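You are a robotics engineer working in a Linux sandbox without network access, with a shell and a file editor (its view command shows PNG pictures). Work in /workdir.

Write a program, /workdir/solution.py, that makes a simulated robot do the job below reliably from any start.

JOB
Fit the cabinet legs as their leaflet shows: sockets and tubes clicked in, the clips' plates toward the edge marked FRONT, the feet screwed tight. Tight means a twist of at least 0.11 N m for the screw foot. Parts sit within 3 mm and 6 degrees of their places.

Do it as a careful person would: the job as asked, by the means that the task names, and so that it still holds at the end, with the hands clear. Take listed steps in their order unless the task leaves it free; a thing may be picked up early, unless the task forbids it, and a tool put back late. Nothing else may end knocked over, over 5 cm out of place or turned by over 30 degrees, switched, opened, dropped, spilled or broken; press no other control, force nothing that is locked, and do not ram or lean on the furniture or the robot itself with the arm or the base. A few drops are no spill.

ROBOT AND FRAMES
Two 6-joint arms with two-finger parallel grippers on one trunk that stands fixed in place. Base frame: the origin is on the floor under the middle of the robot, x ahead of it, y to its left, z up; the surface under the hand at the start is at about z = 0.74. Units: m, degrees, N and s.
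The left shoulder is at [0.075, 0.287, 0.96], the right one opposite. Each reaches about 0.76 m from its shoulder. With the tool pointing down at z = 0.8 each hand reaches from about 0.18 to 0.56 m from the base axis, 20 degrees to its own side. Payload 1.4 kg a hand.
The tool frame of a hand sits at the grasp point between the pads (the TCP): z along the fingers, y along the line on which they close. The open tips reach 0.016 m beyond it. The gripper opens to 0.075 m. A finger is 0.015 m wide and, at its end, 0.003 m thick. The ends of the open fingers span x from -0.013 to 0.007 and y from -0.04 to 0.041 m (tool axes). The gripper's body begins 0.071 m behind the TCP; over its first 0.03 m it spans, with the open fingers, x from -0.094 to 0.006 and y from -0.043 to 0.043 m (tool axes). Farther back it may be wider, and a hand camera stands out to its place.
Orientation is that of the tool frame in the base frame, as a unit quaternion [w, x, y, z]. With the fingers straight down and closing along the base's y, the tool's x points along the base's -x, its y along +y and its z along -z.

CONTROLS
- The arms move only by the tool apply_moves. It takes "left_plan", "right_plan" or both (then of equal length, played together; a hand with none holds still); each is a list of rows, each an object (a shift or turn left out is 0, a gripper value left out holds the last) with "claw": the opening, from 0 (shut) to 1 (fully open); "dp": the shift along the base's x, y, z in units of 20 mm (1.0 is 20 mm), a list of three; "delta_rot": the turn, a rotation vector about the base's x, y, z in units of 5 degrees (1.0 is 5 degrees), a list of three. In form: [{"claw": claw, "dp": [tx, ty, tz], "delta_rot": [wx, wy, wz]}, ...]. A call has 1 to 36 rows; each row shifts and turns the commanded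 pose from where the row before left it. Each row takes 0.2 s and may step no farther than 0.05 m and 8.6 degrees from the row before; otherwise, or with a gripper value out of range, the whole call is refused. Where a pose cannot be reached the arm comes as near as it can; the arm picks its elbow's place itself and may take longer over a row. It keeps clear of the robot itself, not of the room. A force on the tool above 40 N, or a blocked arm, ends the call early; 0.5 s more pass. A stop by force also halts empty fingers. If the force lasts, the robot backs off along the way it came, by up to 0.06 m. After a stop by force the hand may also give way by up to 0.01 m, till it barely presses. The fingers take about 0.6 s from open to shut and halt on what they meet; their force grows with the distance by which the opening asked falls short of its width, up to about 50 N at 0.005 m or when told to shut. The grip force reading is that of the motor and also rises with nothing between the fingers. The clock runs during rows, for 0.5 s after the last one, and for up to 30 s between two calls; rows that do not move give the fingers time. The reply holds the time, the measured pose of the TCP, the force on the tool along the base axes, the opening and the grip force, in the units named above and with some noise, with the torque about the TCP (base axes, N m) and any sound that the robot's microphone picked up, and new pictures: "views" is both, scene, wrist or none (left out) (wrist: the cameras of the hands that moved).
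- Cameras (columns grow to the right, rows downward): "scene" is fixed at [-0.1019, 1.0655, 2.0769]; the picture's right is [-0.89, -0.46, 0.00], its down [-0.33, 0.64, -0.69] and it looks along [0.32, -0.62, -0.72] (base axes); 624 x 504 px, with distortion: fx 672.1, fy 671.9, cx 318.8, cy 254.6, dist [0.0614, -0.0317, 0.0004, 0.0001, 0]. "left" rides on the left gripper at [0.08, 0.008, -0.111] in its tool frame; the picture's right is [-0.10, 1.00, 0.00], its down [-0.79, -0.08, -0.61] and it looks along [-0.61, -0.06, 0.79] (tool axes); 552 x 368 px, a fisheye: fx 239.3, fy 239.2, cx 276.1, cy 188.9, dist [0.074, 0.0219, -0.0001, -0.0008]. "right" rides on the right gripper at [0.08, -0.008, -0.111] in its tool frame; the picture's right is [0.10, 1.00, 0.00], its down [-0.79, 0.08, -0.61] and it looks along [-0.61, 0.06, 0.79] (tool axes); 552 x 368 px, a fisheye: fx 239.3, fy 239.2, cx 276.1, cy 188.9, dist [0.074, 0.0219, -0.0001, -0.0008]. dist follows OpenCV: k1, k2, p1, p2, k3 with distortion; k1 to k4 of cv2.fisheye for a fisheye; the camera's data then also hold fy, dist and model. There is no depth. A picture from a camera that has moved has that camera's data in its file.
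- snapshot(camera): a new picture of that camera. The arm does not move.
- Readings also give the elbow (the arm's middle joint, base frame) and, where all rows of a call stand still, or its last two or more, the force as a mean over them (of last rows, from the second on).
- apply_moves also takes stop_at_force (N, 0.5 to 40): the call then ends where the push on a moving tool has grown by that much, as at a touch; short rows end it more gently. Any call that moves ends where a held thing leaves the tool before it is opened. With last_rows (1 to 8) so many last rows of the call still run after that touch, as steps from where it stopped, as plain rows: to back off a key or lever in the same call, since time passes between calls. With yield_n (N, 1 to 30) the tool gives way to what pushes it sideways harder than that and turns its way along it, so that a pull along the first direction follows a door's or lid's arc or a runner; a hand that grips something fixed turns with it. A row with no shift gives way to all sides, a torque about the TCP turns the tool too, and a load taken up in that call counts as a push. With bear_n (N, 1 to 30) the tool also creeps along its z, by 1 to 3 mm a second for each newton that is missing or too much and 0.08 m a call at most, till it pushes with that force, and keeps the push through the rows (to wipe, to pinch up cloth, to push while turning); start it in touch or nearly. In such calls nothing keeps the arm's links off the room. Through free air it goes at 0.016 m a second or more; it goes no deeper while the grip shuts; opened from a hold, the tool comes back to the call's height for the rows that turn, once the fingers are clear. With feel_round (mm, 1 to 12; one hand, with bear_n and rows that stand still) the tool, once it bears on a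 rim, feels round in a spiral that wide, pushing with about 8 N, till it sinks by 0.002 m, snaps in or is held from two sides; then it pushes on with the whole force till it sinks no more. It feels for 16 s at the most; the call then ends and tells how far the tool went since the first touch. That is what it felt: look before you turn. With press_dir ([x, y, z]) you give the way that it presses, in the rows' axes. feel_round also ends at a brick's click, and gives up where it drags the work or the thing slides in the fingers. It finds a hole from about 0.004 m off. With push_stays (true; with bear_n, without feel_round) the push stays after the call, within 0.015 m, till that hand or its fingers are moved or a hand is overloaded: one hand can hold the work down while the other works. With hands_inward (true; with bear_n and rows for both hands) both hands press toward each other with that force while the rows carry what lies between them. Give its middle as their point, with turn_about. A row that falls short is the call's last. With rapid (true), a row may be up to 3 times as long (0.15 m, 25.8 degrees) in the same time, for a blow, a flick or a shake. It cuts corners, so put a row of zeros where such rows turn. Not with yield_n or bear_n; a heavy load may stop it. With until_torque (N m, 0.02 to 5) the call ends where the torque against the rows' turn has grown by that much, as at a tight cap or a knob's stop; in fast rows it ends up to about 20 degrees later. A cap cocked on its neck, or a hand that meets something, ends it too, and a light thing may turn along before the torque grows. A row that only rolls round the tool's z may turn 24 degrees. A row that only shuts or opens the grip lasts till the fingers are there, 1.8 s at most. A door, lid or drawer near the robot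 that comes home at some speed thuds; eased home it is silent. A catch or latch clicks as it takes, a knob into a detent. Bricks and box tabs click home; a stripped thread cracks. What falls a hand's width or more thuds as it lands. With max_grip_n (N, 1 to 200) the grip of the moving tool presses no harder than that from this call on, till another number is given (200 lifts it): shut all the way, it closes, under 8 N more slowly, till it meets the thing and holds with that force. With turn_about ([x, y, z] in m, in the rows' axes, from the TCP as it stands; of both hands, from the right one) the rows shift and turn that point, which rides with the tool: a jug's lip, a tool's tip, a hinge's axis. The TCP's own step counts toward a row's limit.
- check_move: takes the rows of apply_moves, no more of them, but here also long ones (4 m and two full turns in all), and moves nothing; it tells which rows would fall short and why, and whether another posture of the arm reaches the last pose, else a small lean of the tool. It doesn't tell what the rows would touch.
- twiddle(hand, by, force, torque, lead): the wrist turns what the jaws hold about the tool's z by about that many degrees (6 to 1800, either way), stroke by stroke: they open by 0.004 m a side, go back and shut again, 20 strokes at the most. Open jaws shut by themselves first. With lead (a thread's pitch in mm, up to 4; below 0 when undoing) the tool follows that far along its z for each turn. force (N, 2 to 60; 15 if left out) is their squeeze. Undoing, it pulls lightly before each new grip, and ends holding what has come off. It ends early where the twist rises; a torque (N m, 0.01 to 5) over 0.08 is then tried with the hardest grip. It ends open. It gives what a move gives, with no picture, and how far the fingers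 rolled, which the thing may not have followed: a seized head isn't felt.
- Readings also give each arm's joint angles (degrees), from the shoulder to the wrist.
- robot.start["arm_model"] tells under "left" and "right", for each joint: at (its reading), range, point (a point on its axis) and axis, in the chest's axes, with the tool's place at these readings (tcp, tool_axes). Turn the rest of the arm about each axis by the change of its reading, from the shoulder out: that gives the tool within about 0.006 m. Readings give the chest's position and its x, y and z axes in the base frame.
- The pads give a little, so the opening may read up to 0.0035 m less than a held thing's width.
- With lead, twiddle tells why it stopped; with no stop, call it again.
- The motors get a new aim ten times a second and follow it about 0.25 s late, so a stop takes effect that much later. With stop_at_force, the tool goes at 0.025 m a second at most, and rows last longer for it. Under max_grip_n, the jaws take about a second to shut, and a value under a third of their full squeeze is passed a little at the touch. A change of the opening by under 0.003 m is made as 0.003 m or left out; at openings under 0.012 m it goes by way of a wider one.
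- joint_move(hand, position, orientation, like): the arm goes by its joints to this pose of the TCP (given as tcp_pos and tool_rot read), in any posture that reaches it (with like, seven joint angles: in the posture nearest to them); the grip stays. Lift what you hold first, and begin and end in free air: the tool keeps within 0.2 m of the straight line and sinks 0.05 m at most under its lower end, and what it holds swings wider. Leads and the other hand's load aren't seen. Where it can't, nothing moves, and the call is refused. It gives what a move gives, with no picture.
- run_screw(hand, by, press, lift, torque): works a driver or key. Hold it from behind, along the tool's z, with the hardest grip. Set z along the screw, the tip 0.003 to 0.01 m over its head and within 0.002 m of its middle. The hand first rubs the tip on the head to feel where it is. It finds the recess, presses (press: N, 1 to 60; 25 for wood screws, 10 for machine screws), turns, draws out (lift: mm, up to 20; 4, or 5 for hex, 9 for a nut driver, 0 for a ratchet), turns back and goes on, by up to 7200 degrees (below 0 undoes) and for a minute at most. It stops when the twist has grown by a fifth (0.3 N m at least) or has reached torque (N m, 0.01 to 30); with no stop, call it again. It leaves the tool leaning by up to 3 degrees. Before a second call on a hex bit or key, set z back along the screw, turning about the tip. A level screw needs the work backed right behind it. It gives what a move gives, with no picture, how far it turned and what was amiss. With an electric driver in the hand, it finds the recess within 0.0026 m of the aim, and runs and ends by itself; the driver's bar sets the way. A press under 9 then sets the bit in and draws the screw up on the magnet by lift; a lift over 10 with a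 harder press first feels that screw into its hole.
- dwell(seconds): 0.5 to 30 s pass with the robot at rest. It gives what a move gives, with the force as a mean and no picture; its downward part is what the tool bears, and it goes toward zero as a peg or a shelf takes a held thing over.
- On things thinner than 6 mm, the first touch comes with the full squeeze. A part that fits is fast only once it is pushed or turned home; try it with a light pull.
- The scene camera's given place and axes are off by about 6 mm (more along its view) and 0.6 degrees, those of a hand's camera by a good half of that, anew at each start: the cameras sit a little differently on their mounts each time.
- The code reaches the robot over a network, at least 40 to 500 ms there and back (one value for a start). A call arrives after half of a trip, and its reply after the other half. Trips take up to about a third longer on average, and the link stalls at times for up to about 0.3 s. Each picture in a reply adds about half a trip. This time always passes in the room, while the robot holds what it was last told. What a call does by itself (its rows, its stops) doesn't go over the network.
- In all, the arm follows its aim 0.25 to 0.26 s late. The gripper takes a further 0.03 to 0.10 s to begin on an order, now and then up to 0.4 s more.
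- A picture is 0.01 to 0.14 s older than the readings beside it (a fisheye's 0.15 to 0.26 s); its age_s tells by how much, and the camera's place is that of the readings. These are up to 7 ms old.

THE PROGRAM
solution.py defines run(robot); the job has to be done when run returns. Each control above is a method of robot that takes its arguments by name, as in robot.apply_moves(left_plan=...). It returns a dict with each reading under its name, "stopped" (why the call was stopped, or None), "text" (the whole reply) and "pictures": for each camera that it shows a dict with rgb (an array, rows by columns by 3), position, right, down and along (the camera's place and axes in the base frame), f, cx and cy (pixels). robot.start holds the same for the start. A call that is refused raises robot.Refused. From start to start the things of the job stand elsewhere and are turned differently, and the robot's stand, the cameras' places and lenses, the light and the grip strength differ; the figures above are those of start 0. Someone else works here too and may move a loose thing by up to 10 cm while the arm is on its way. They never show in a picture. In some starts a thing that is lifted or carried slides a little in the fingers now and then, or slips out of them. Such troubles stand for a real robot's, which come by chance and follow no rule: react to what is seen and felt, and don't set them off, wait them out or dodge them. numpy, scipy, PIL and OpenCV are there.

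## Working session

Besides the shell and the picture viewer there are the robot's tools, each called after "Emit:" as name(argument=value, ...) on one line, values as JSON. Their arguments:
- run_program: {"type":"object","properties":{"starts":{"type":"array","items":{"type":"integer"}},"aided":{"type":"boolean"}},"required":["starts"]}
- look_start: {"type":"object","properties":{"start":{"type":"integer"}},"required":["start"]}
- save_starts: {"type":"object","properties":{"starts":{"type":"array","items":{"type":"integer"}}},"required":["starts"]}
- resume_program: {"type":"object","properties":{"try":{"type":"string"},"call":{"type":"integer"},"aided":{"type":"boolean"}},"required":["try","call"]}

Start 0 reads:
time_s: 0.0
left_tcp_pos: [0.2575, 0.0898, 1.0017]
left_tool_rot: [0.0, 0.005, 1.0, -0.005]
left_force: [-0.6, 0.0, -0.1]
left_torque: [-0.02, -0.01, -0.01]
left_finger_gap: 0.075
left_gripper_force: 0.1
left_joint angles: [40.8, 10.3, 0.0, 88.4, 80.9, 89.6, 40.3]
left_elbow: [0.111, 0.256, 1.2201]
right_tcp_pos: [0.2626, -0.4573, 1.0173]
right_tool_rot: [-0.001, 0.005, 1.0, -0.005]
right_force: [1.0, -0.5, 0.1]
right_torque: [-0.02, -0.01, 0.01]
right_finger_gap: 0.075
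right_gripper_force: 0.1
right_joint angles: [-32.3, 4.7, 0.0, 91.2, 83.8, 90.6, -31.7]
right_elbow: [0.095, -0.3219, 1.2231]
chest position: [-0.0001, 0.0001, 0.96]
chest axes: [[1.0, 0.0, 0.0], [0.0, 1.0, 0.0], [0.0, 0.0, 1.0]]
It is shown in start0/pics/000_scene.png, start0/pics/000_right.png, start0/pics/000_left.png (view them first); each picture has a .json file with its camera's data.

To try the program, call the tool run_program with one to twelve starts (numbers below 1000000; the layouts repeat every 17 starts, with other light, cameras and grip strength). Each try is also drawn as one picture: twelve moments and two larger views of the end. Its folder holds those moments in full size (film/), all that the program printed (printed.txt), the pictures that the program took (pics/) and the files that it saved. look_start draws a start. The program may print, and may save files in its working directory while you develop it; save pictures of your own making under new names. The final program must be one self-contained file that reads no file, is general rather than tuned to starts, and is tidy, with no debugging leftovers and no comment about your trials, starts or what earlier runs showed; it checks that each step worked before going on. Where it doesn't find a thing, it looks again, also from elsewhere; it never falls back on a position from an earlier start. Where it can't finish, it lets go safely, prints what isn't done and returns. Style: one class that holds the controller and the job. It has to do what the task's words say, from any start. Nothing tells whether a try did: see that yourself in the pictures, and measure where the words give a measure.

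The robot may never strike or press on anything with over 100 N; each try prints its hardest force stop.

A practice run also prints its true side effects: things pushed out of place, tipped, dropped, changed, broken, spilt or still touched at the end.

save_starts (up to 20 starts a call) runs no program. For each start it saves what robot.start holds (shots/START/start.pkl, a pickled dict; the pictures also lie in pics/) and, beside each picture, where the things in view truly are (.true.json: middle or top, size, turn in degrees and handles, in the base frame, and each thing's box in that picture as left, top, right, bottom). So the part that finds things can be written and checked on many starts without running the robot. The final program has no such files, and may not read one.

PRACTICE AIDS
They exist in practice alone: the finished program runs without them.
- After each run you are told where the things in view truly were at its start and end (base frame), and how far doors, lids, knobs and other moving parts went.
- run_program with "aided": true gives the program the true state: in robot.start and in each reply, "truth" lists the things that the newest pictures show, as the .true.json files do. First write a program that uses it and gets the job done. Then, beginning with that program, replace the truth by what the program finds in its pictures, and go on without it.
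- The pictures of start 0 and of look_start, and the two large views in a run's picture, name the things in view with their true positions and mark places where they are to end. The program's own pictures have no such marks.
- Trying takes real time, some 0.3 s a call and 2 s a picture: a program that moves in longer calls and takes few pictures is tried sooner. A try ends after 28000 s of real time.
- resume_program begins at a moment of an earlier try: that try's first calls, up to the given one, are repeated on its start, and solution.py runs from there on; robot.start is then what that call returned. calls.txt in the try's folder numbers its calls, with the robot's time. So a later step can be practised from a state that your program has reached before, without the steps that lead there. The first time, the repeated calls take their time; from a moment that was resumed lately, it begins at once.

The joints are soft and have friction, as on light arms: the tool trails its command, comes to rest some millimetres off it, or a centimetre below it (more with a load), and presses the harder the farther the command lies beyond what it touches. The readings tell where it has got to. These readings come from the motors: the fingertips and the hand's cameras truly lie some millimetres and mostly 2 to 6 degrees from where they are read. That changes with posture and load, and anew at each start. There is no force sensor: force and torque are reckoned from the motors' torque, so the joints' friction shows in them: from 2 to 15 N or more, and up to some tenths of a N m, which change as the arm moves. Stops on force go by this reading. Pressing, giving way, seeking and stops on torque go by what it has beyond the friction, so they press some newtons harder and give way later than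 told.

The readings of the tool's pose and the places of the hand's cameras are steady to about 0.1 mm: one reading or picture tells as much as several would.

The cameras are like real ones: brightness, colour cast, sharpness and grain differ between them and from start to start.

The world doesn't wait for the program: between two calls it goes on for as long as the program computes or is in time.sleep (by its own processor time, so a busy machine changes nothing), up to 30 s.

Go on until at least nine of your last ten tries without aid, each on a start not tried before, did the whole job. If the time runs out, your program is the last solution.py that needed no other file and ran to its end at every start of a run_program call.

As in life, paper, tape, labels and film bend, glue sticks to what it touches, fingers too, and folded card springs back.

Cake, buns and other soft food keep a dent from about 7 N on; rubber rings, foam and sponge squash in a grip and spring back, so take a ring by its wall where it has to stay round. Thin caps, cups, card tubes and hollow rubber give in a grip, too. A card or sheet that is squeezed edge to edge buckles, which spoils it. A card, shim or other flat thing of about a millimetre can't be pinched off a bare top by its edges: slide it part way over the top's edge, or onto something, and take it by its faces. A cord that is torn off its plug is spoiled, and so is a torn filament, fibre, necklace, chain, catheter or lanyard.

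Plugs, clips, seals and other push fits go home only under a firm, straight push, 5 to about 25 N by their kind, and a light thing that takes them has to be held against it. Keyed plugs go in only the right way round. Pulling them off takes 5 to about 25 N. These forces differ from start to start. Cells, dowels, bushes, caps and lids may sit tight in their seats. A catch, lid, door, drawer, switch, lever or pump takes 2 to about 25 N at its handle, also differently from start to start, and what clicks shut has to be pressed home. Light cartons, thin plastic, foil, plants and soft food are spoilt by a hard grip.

```bash
cd /workdir; ls -laR . | head -50; for f in start0/pics/*.json; do echo $f; cat $f; echo; done; nproc; free -g; python3 -V
```

```text
.:
total 16
drwxr-xr-x  4 agent agent 4096 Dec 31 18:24 .
drwxr-xr-x 22 root  root  4096 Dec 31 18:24 ..
drwxr-xr-x  2 agent agent 4096 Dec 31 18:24 pics
drwxr-xr-x  3 agent agent 4096 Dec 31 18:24 start0

./pics:
total 8
drwxr-xr-x 2 agent agent 4096 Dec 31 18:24 .
drwxr-xr-x 4 agent agent 4096 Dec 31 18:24 ..

./start0:
total 12
drwxr-xr-x 3 agent agent 4096 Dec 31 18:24 .
drwxr-xr-x 4 agent agent 4096 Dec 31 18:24 ..
drwxr-xr-x 2 agent agent 4096 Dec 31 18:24 pics

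./start0/pics:
total 1156
drwxr-xr-x 2 agent agent   4096 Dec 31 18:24 .
drwxr-xr-x 3 agent agent   4096 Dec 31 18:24 ..
-rw-r--r-- 1 agent agent    274 Jan  1  1970 000_left.json
-rw-r--r-- 1 agent agent 304541 Jan  1  1970 000_left.png
-rw-r--r-- 1 agent agent    271 Jan  1  1970 000_right.json
-rw-r--r-- 1 agent agent 357953 Jan  1  1970 000_right.png
-rw-r--r-- 1 agent agent    277 Jan  1  1970 000_scene.json
-rw-r--r-- 1 agent agent 494731 Jan  1  1970 000_scene.png
start0/pics/000_left.json
{"position": [0.1768, 0.1002, 1.1129], "right": [0.1072, 0.9942, -0.0117], "down": [0.7855, -0.0775, 0.614], "along": [0.6095, -0.075, -0.7892], "f": 239.3, "cx": 276.1, "cy": 188.9, "fy": 239.2, "dist": [0.074, 0.0219, -0.0001, -0.0008], "model": "fisheye", "age_s": 0.171}
start0/pics/000_right.json
{"position": [0.1819, -0.464, 1.128], "right": [-0.0868, 0.9962, -0.0115], "down": [0.7882, 0.0758, 0.6107], "along": [0.6092, 0.044, -0.7919], "f": 239.3, "cx": 276.1, "cy": 188.9, "fy": 239.2, "dist": [0.074, 0.0219, -0.0001, -0.0008], "model": "fisheye", "age_s": 0.2}
start0/pics/000_scene.json
{"position": [-0.1019, 1.0655, 2.0769], "right": [-0.8893, -0.4573, 0.0], "down": [-0.3297, 0.6411, -0.693], "along": [0.3169, -0.6163, -0.7209], "f": 672.1, "cx": 318.8, "cy": 254.6, "fy": 671.9, "dist": [0.0614, -0.0317, 0.0004, 0.0001, 0], "model": "radial", "age_s": 0.102}
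2
               total        used        free      shared  buff/cache   available
Mem:               3           0           3           0           0           3
Swap:              0           0           0
Python 3.13.15
```

View /workdir/start0/pics/000_scene.png

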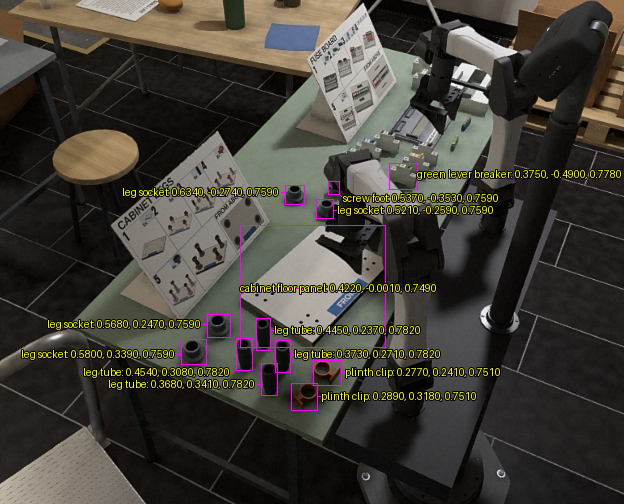

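View /workdir/start0/pics/000_right.png

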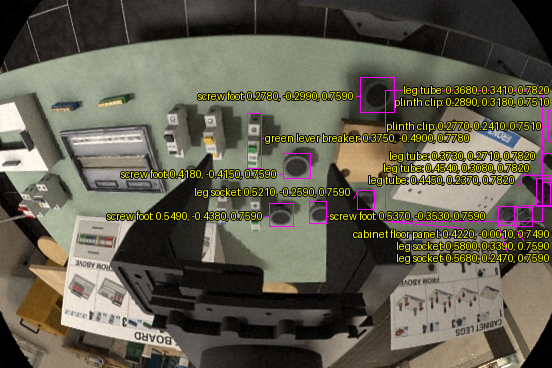

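View /workdir/start0/pics/000_left.png

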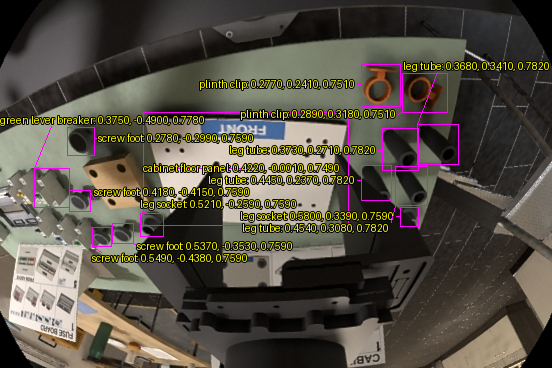

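Emit:
save_starts(starts=[0,1,2,3,4,5,6,7,8,9,10,11,12,13,14,15,16])

```text
shots/0: start.pkl, pics/000_scene.true.json, pics/000_right.true.json, pics/000_left.true.json
shots/1: start.pkl, pics/000_scene.true.json, pics/000_right.true.json, pics/000_left.true.json
shots/2: start.pkl, pics/000_scene.true.json, pics/000_right.true.json, pics/000_left.true.json
shots/3: start.pkl, pics/000_scene.true.json, pics/000_right.true.json, pics/000_left.true.json
shots/4: start.pkl, pics/000_scene.true.json, pics/000_right.true.json, pics/000_left.true.json
shots/5: start.pkl, pics/000_scene.true.json, pics/000_right.true.json, pics/000_left.true.json
shots/6: start.pkl, pics/000_scene.true.json, pics/000_right.true.json, pics/000_left.true.json
shots/7: start.pkl, pics/000_scene.true.json, pics/000_right.true.json, pics/000_left.true.json
shots/8: start.pkl, pics/000_scene.true.json, pics/000_right.true.json, pics/000_left.true.json
shots/9: start.pkl, pics/000_scene.true.json, pics/000_right.true.json, pics/000_left.true.json
shots/10: start.pkl, pics/000_scene.true.json, pics/000_right.true.json, pics/000_left.true.json
shots/11: start.pkl, pics/000_scene.true.json, pics/000_right.true.json, pics/000_left.true.json
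shots/12: start.pkl, pics/000_scene.true.json, pics/000_right.true.json, pics/000_left.true.json
shots/13: start.pkl, pics/000_scene.true.json, pics/000_right.true.json, pics/000_left.true.json
shots/14: start.pkl, pics/000_scene.true.json, pics/000_right.true.json, pics/000_left.true.json
shots/15: start.pkl, pics/000_scene.true.json, pics/000_right.true.json, pics/000_left.true.json
shots/16: start.pkl, pics/000_scene.true.json, pics/000_right.true.json, pics/000_left.true.json
```

```bash
cd /workdir; ls shots/0 shots/0/pics; cat shots/0/pics/000_scene.true.json; echo; python3 -c "
import pickle
s=pickle.load(open('shots/0/start.pkl','rb'))
for k,v in s.items():
    if k=='pictures':
        for c,p in v.items(): print(c,{a:(b if a!='rgb' else b.shape) for a,b in p.items()})
    else: print(k,repr(v))
"; pip list 2>/dev/null
```

```text
shots/0:
pics
start.pkl

shots/0/pics:
000_left.json
000_left.png
000_left.true.json
000_right.json
000_right.png
000_right.true.json
000_scene.json
000_scene.png
000_scene.true.json
{"time_s": 0.0, "things": [{"name": "cabinet floor panel", "centre": [0.422, -0.001, 0.749], "size": [0.34, 0.238, 0.018], "yaw": -101.0, "tilt": 0, "foot_top_z": [0.74, 0.758], "box": [240, 225, 385, 347]}, {"name": "plinth clip", "centre": [0.289, 0.318, 0.751], "size": [0.042, 0.057, 0.022], "yaw": 157.0, "tilt": 0, "foot_top_z": [0.74, 0.762], "box": [291, 383, 317, 410]}, {"name": "plinth clip", "centre": [0.277, 0.241, 0.751], "size": [0.042, 0.057, 0.022], "yaw": -96.0, "tilt": 0, "foot_top_z": [0.74, 0.762], "box": [313, 360, 341, 385]}, {"name": "leg socket", "centre": [0.58, 0.339, 0.759], "size": [0.058, 0.058, 0.038], "yaw": -115.0, "tilt": 0, "foot_top_z": [0.74, 0.778], "box": [181, 339, 206, 364]}, {"name": "leg tube", "centre": [0.445, 0.237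, 0.782], "size": [0.032, 0.032, 0.085], "yaw": -73.0, "tilt": 0, "foot_top_z": [0.74, 0.825], "box": [256, 318, 270, 350]}, {"name": "screw foot", "centre": [0.278, -0.299, 0.759], "size": [0.048, 0.048, 0.038], "yaw": -65.0, "tilt": 0, "foot_top_z": [0.74, 0.778]}, {"name": "leg socket", "centre": [0.634, -0.274, 0.759], "size": [0.058, 0.058, 0.038], "yaw": -96.0, "tilt": 0, "foot_top_z": [0.74, 0.778], "box": [285, 185, 304, 204]}, {"name": "leg tube", "centre": [0.454, 0.308, 0.782], "size": [0.032, 0.032, 0.085], "yaw": -85.0, "tilt": 0, "foot_top_z": [0.74, 0.825], "box": [236, 338, 252, 370]}, {"name": "screw foot", "centre": [0.537, -0.353, 0.759], "size": [0.048, 0.048, 0.038], "yaw": 65.0, "tilt": 0, "foot_top_z": [0.74, 0.778], "box": [328, 181, 339, 194]}, {"name": "leg socket", "centre": [0.568, 0.247, 0.759], "size": [0.058, 0.058, 0.038], "yaw": -81.0, "tilt": 0, "foot_top_z": [0.74, 0.778], "box": [207, 314, 230, 337]}, {"name": "leg tube", "centre": [0.373, 0.271, 0.782], "size": [0.032, 0.032, 0.085], "yaw": -88.0, "tilt": 0, "foot_top_z": [0.74, 0.825], "box": [275, 340, 290, 372]}, {"name": "screw foot", "centre": [0.549, -0.438, 0.759], "size": [0.048, 0.048, 0.038], "yaw": -87.0, "tilt": 0, "foot_top_z": [0.74, 0.778]}, {"name": "leg socket", "centre": [0.521, -0.259, 0.759], "size": [0.058, 0.058, 0.038], "yaw": 128.0, "tilt": 0, "foot_top_z": [0.74, 0.778], "box": [316, 199, 333, 218]}, {"name": "leg tube", "centre": [0.368, 0.341, 0.782], "size": [0.032, 0.032, 0.085], "yaw": -71.0, "tilt": 0, "foot_top_z": [0.74, 0.825], "box": [261, 363, 277, 395]}, {"name": "screw foot", "centre": [0.418, -0.415, 0.759], "size": [0.048, 0.048, 0.038], "yaw": 55.0, "tilt": 0, "foot_top_z": [0.74, 0.778]}, {"name": "green lever breaker", "centre": [0.375, -0.49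, 0.778], "size": [0.018, 0.082, 0.076], "yaw": -93.0, "tilt": 0, "foot_top_z": [0.74, 0.816], "box": [389, 163, 417, 189]}]}
stopped None
text 'time_s: 0.0\nleft_tcp_pos: [0.2575, 0.0898, 1.0017]\nleft_tool_rot: [0.0, 0.005, 1.0, -0.005]\nleft_force: [-0.6, 0.0, -0.1]\nleft_torque: [-0.02, -0.01, -0.01]\nleft_finger_gap: 0.075\nleft_gripper_force: 0.1\nleft_joint angles: [40.8, 10.3, 0.0, 88.4, 80.9, 89.6, 40.3]\nleft_elbow: [0.111, 0.256, 1.2201]\nright_tcp_pos: [0.2626, -0.4573, 1.0173]\nright_tool_rot: [-0.001, 0.005, 1.0, -0.005]\nright_force: [1.0, -0.5, 0.1]\nright_torque: [-0.02, -0.01, 0.01]\nright_finger_gap: 0.075\nright_gripper_force: 0.1\nright_joint angles: [-32.3, 4.7, 0.0, 91.2, 83.8, 90.6, -31.7]\nright_elbow: [0.095, -0.3219, 1.2231]\nchest position: [-0.0001, 0.0001, 0.96]\nchest axes: [[1.0, 0.0, 0.0], [0.0, 1.0, 0.0], [0.0, 0.0, 1.0]]'
time_s 0.0
left_tcp_pos [0.2575, 0.0898, 1.0017]
left_tool_rot [0.0, 0.005, 1.0, -0.005]
left_force [-0.6, 0.0, -0.1]
left_torque [-0.02, -0.01, -0.01]
left_finger_gap 0.075
left_gripper_force 0.1
left_joint angles [40.8, 10.3, 0.0, 88.4, 80.9, 89.6, 40.3]
left_elbow [0.111, 0.256, 1.2201]
right_tcp_pos [0.2626, -0.4573, 1.0173]
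right_tool_rot [-0.001, 0.005, 1.0, -0.005]
right_force [1.0, -0.5, 0.1]
right_torque [-0.02, -0.01, 0.01]
right_finger_gap 0.075
right_gripper_force 0.1
right_joint angles [-32.3, 4.7, 0.0, 91.2, 83.8, 90.6, -31.7]
right_elbow [0.095, -0.3219, 1.2231]
chest position [-0.0001, 0.0001, 0.96]
chest axes [[1.0, 0.0, 0.0], [0.0, 1.0, 0.0], [0.0, 0.0, 1.0]]
scene {'position': array([-0.1019,  1.0655,  2.0769]), 'right': array([-0.8893, -0.4573,  0.    ]), 'down': array([-0.3297,  0.6411, -0.693 ]), 'along': array([ 0.3169, -0.6163, -0.7209]), 'f': 672.1, 'cx': 318.8, 'cy': 254.6, 'fy': 671.9, 'dist': array([ 0.0614, -0.0317,  0.0004,  0.0001,  0.    ]), 'model': 'radial', 'age_s': 0.102, 'rgb': (504, 624, 3)}
right {'position': array([ 0.1819, -0.464 ,  1.128 ]), 'right': array([-0.0868,  0.9962, -0.0115]), 'down': array([0.7882, 0.0758, 0.6107]), 'along': array([ 0.6092,  0.044 , -0.7919]), 'f': 239.3, 'cx': 276.1, 'cy': 188.9, 'fy': 239.2, 'dist': array([ 0.074 ,  0.0219, -0.0001, -0.0008]), 'model': 'fisheye', 'age_s': 0.2, 'rgb': (368, 552, 3)}
left {'position': array([0.1768, 0.1002, 1.1129]), 'right': array([ 0.1072,  0.9942, -0.0117]), 'down': array([ 0.7855, -0.0775,  0.614 ]), 'along': array([ 0.6095, -0.075 , -0.7892]), 'f': 239.3, 'cx': 276.1, 'cy': 188.9, 'fy': 239.2, 'dist': array([ 0.074 ,  0.0219, -0.0001, -0.0008]), 'model': 'fisheye', 'age_s': 0.171, 'rgb': (368, 552, 3)}
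arm_model {'left': {'at': [40.85, 10.32, 0.0, 88.38, 80.86, 89.56, 40.29], 'range': [[-148.0, 173.0], [-88.0, 118.0], [0.0, 0.0], [2.0, 175.0], [-88.0, 88.0], [2.0, 178.0], [-118.0, 118.0]], 'point': [[0.06, 0.3, -0.0409], [0.0751, 0.2869, 0.0], [0.0751, 0.2869, 0.0], [0.1109, 0.256, 0.2597], [0.3009, 0.0916, 0.282], [0.3313, 0.0655, 0.2083], [0.3014, 0.0909, 0.1727]], 'axis': [[0.0, 0.0, -1.0], [0.654, 0.7565, 0.0], [0.0, 0.0, 0.0], [0.654, 0.7565, 0.0], [0.654, 0.7565, 0.0], [0.7564, -0.654, 0.0076], [-0.0007, 0.0108, 0.9999]], 'slides': [False, False, False, False, False, False, False], 'tcp': [0.2575, 0.0899, 0.0417], 'tool_axes': [[-1.0, 0.0098, -0.0008], [0.0098, 0.9999, -0.0108], [0.0007, -0.0108, -0.9999]]}, 'right': {'at': [-32.29, 4.74, 0.0, 91.21, 83.8, 90.57, -31.68], 'range': [[-148.0, 173.0], [-88.0, 118.0], [0.0, 0.0], [2.0, 175.0], [-88.0, 88.0], [2.0, 178.0], [-118.0, 118.0]], 'point': [[0.06, -0.3, -0.0409], [0.0769, -0.3107, 0.0], [0.0769, -0.3107, 0.0], [0.0954, -0.3223, 0.2631], [0.3066, -0.4558, 0.2974], [0.3403, -0.4771, 0.2236], [0.3068, -0.4564, 0.1881]], 'axis': [[0.0, 0.0, 1.0], [0.5342, 0.8454, 0.0], [0.0, 0.0, 0.0], [0.5342, 0.8454, 0.0], [0.5342, 0.8454, 0.0], [-0.8454, 0.5342, -0.0045], [-0.0016, -0.0108, -0.9999]], 'slides': [False, False, False, False, False, False, False], 'tcp': [0.2626, -0.4573, 0.0572], 'tool_axes': [[-0.9999, 0.0107, 0.0014], [0.0107, 0.9999, -0.0108], [-0.0016, -0.0108, -0.9999]]}}
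```

```bash
cd /workdir; python3 -c "
import cv2,numpy,scipy,PIL; print(cv2.__version__,numpy.__version__,scipy.__version__,PIL.__version__)
import numpy as np
ims=[cv2.imread(f'shots/{i}/pics/000_scene.png') for i in range(17)]
print([i.shape for i in ims])
for k in range(3):
    sub=ims[k*6:(k+1)*6]
    sub=[cv2.resize(s,(624,504)) for s in sub]
    while len(sub)<6: sub.append(np.zeros_like(sub[0]))
    cv2.imwrite(f'pics/scenes{k}.png',np.vstack([np.hstack(sub[:3]),np.hstack(sub[3:])]))
im=ims[0][120:330,100:290]
cv2.imwrite('pics/leaf0.png',cv2.resize(im,None,fx=5,fy=5,interpolation=cv2.INTER_CUBIC))
"; python3 -c "import matplotlib; print(matplotlib.__version__)"; python3 -c "import torch"; python3 -c "import sklearn"; python3 -c "import numba"; which gcc g++ cc
```

```text
4.12.0 2.3.5 1.16.1 12.3.0
[(504, 624, 3), (504, 624, 3), (504, 624, 3), (504, 624, 3), (504, 624, 3), (504, 624, 3), (504, 624, 3), (504, 624, 3), (504, 624, 3), (504, 624, 3), (504, 624, 3), (504, 624, 3), (504, 624, 3), (504, 624, 3), (504, 624, 3), (504, 624, 3), (504, 624, 3)]Traceback (most recent call last):
  File "<string>", line 1, in <module>
    import matplotlib; print(matplotlib.__version__)
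    ^^^^^^^^^^^^^^^^^
ModuleNotFoundError: No module named 'matplotlib'
Traceback (most recent call last):
  File "<string>", line 1, in <module>
    import torch
ModuleNotFoundError: No module named 'torch'
Traceback (most recent call last):
  File "<string>", line 1, in <module>
    import sklearn
ModuleNotFoundError: No module named 'sklearn'
Traceback (most recent call last):
  File "<string>", line 1, in <module>
    import numba
ModuleNotFoundError: No module named 'numba'
which: no gcc in (/usr/local/sbin:/usr/local/bin:/usr/sbin:/usr/bin:/sbin:/bin)
which: no g++ in (/usr/local/sbin:/usr/local/bin:/usr/sbin:/usr/bin:/sbin:/bin)
which: no cc in (/usr/local/sbin:/usr/local/bin:/usr/sbin:/usr/bin:/sbin:/bin)
```

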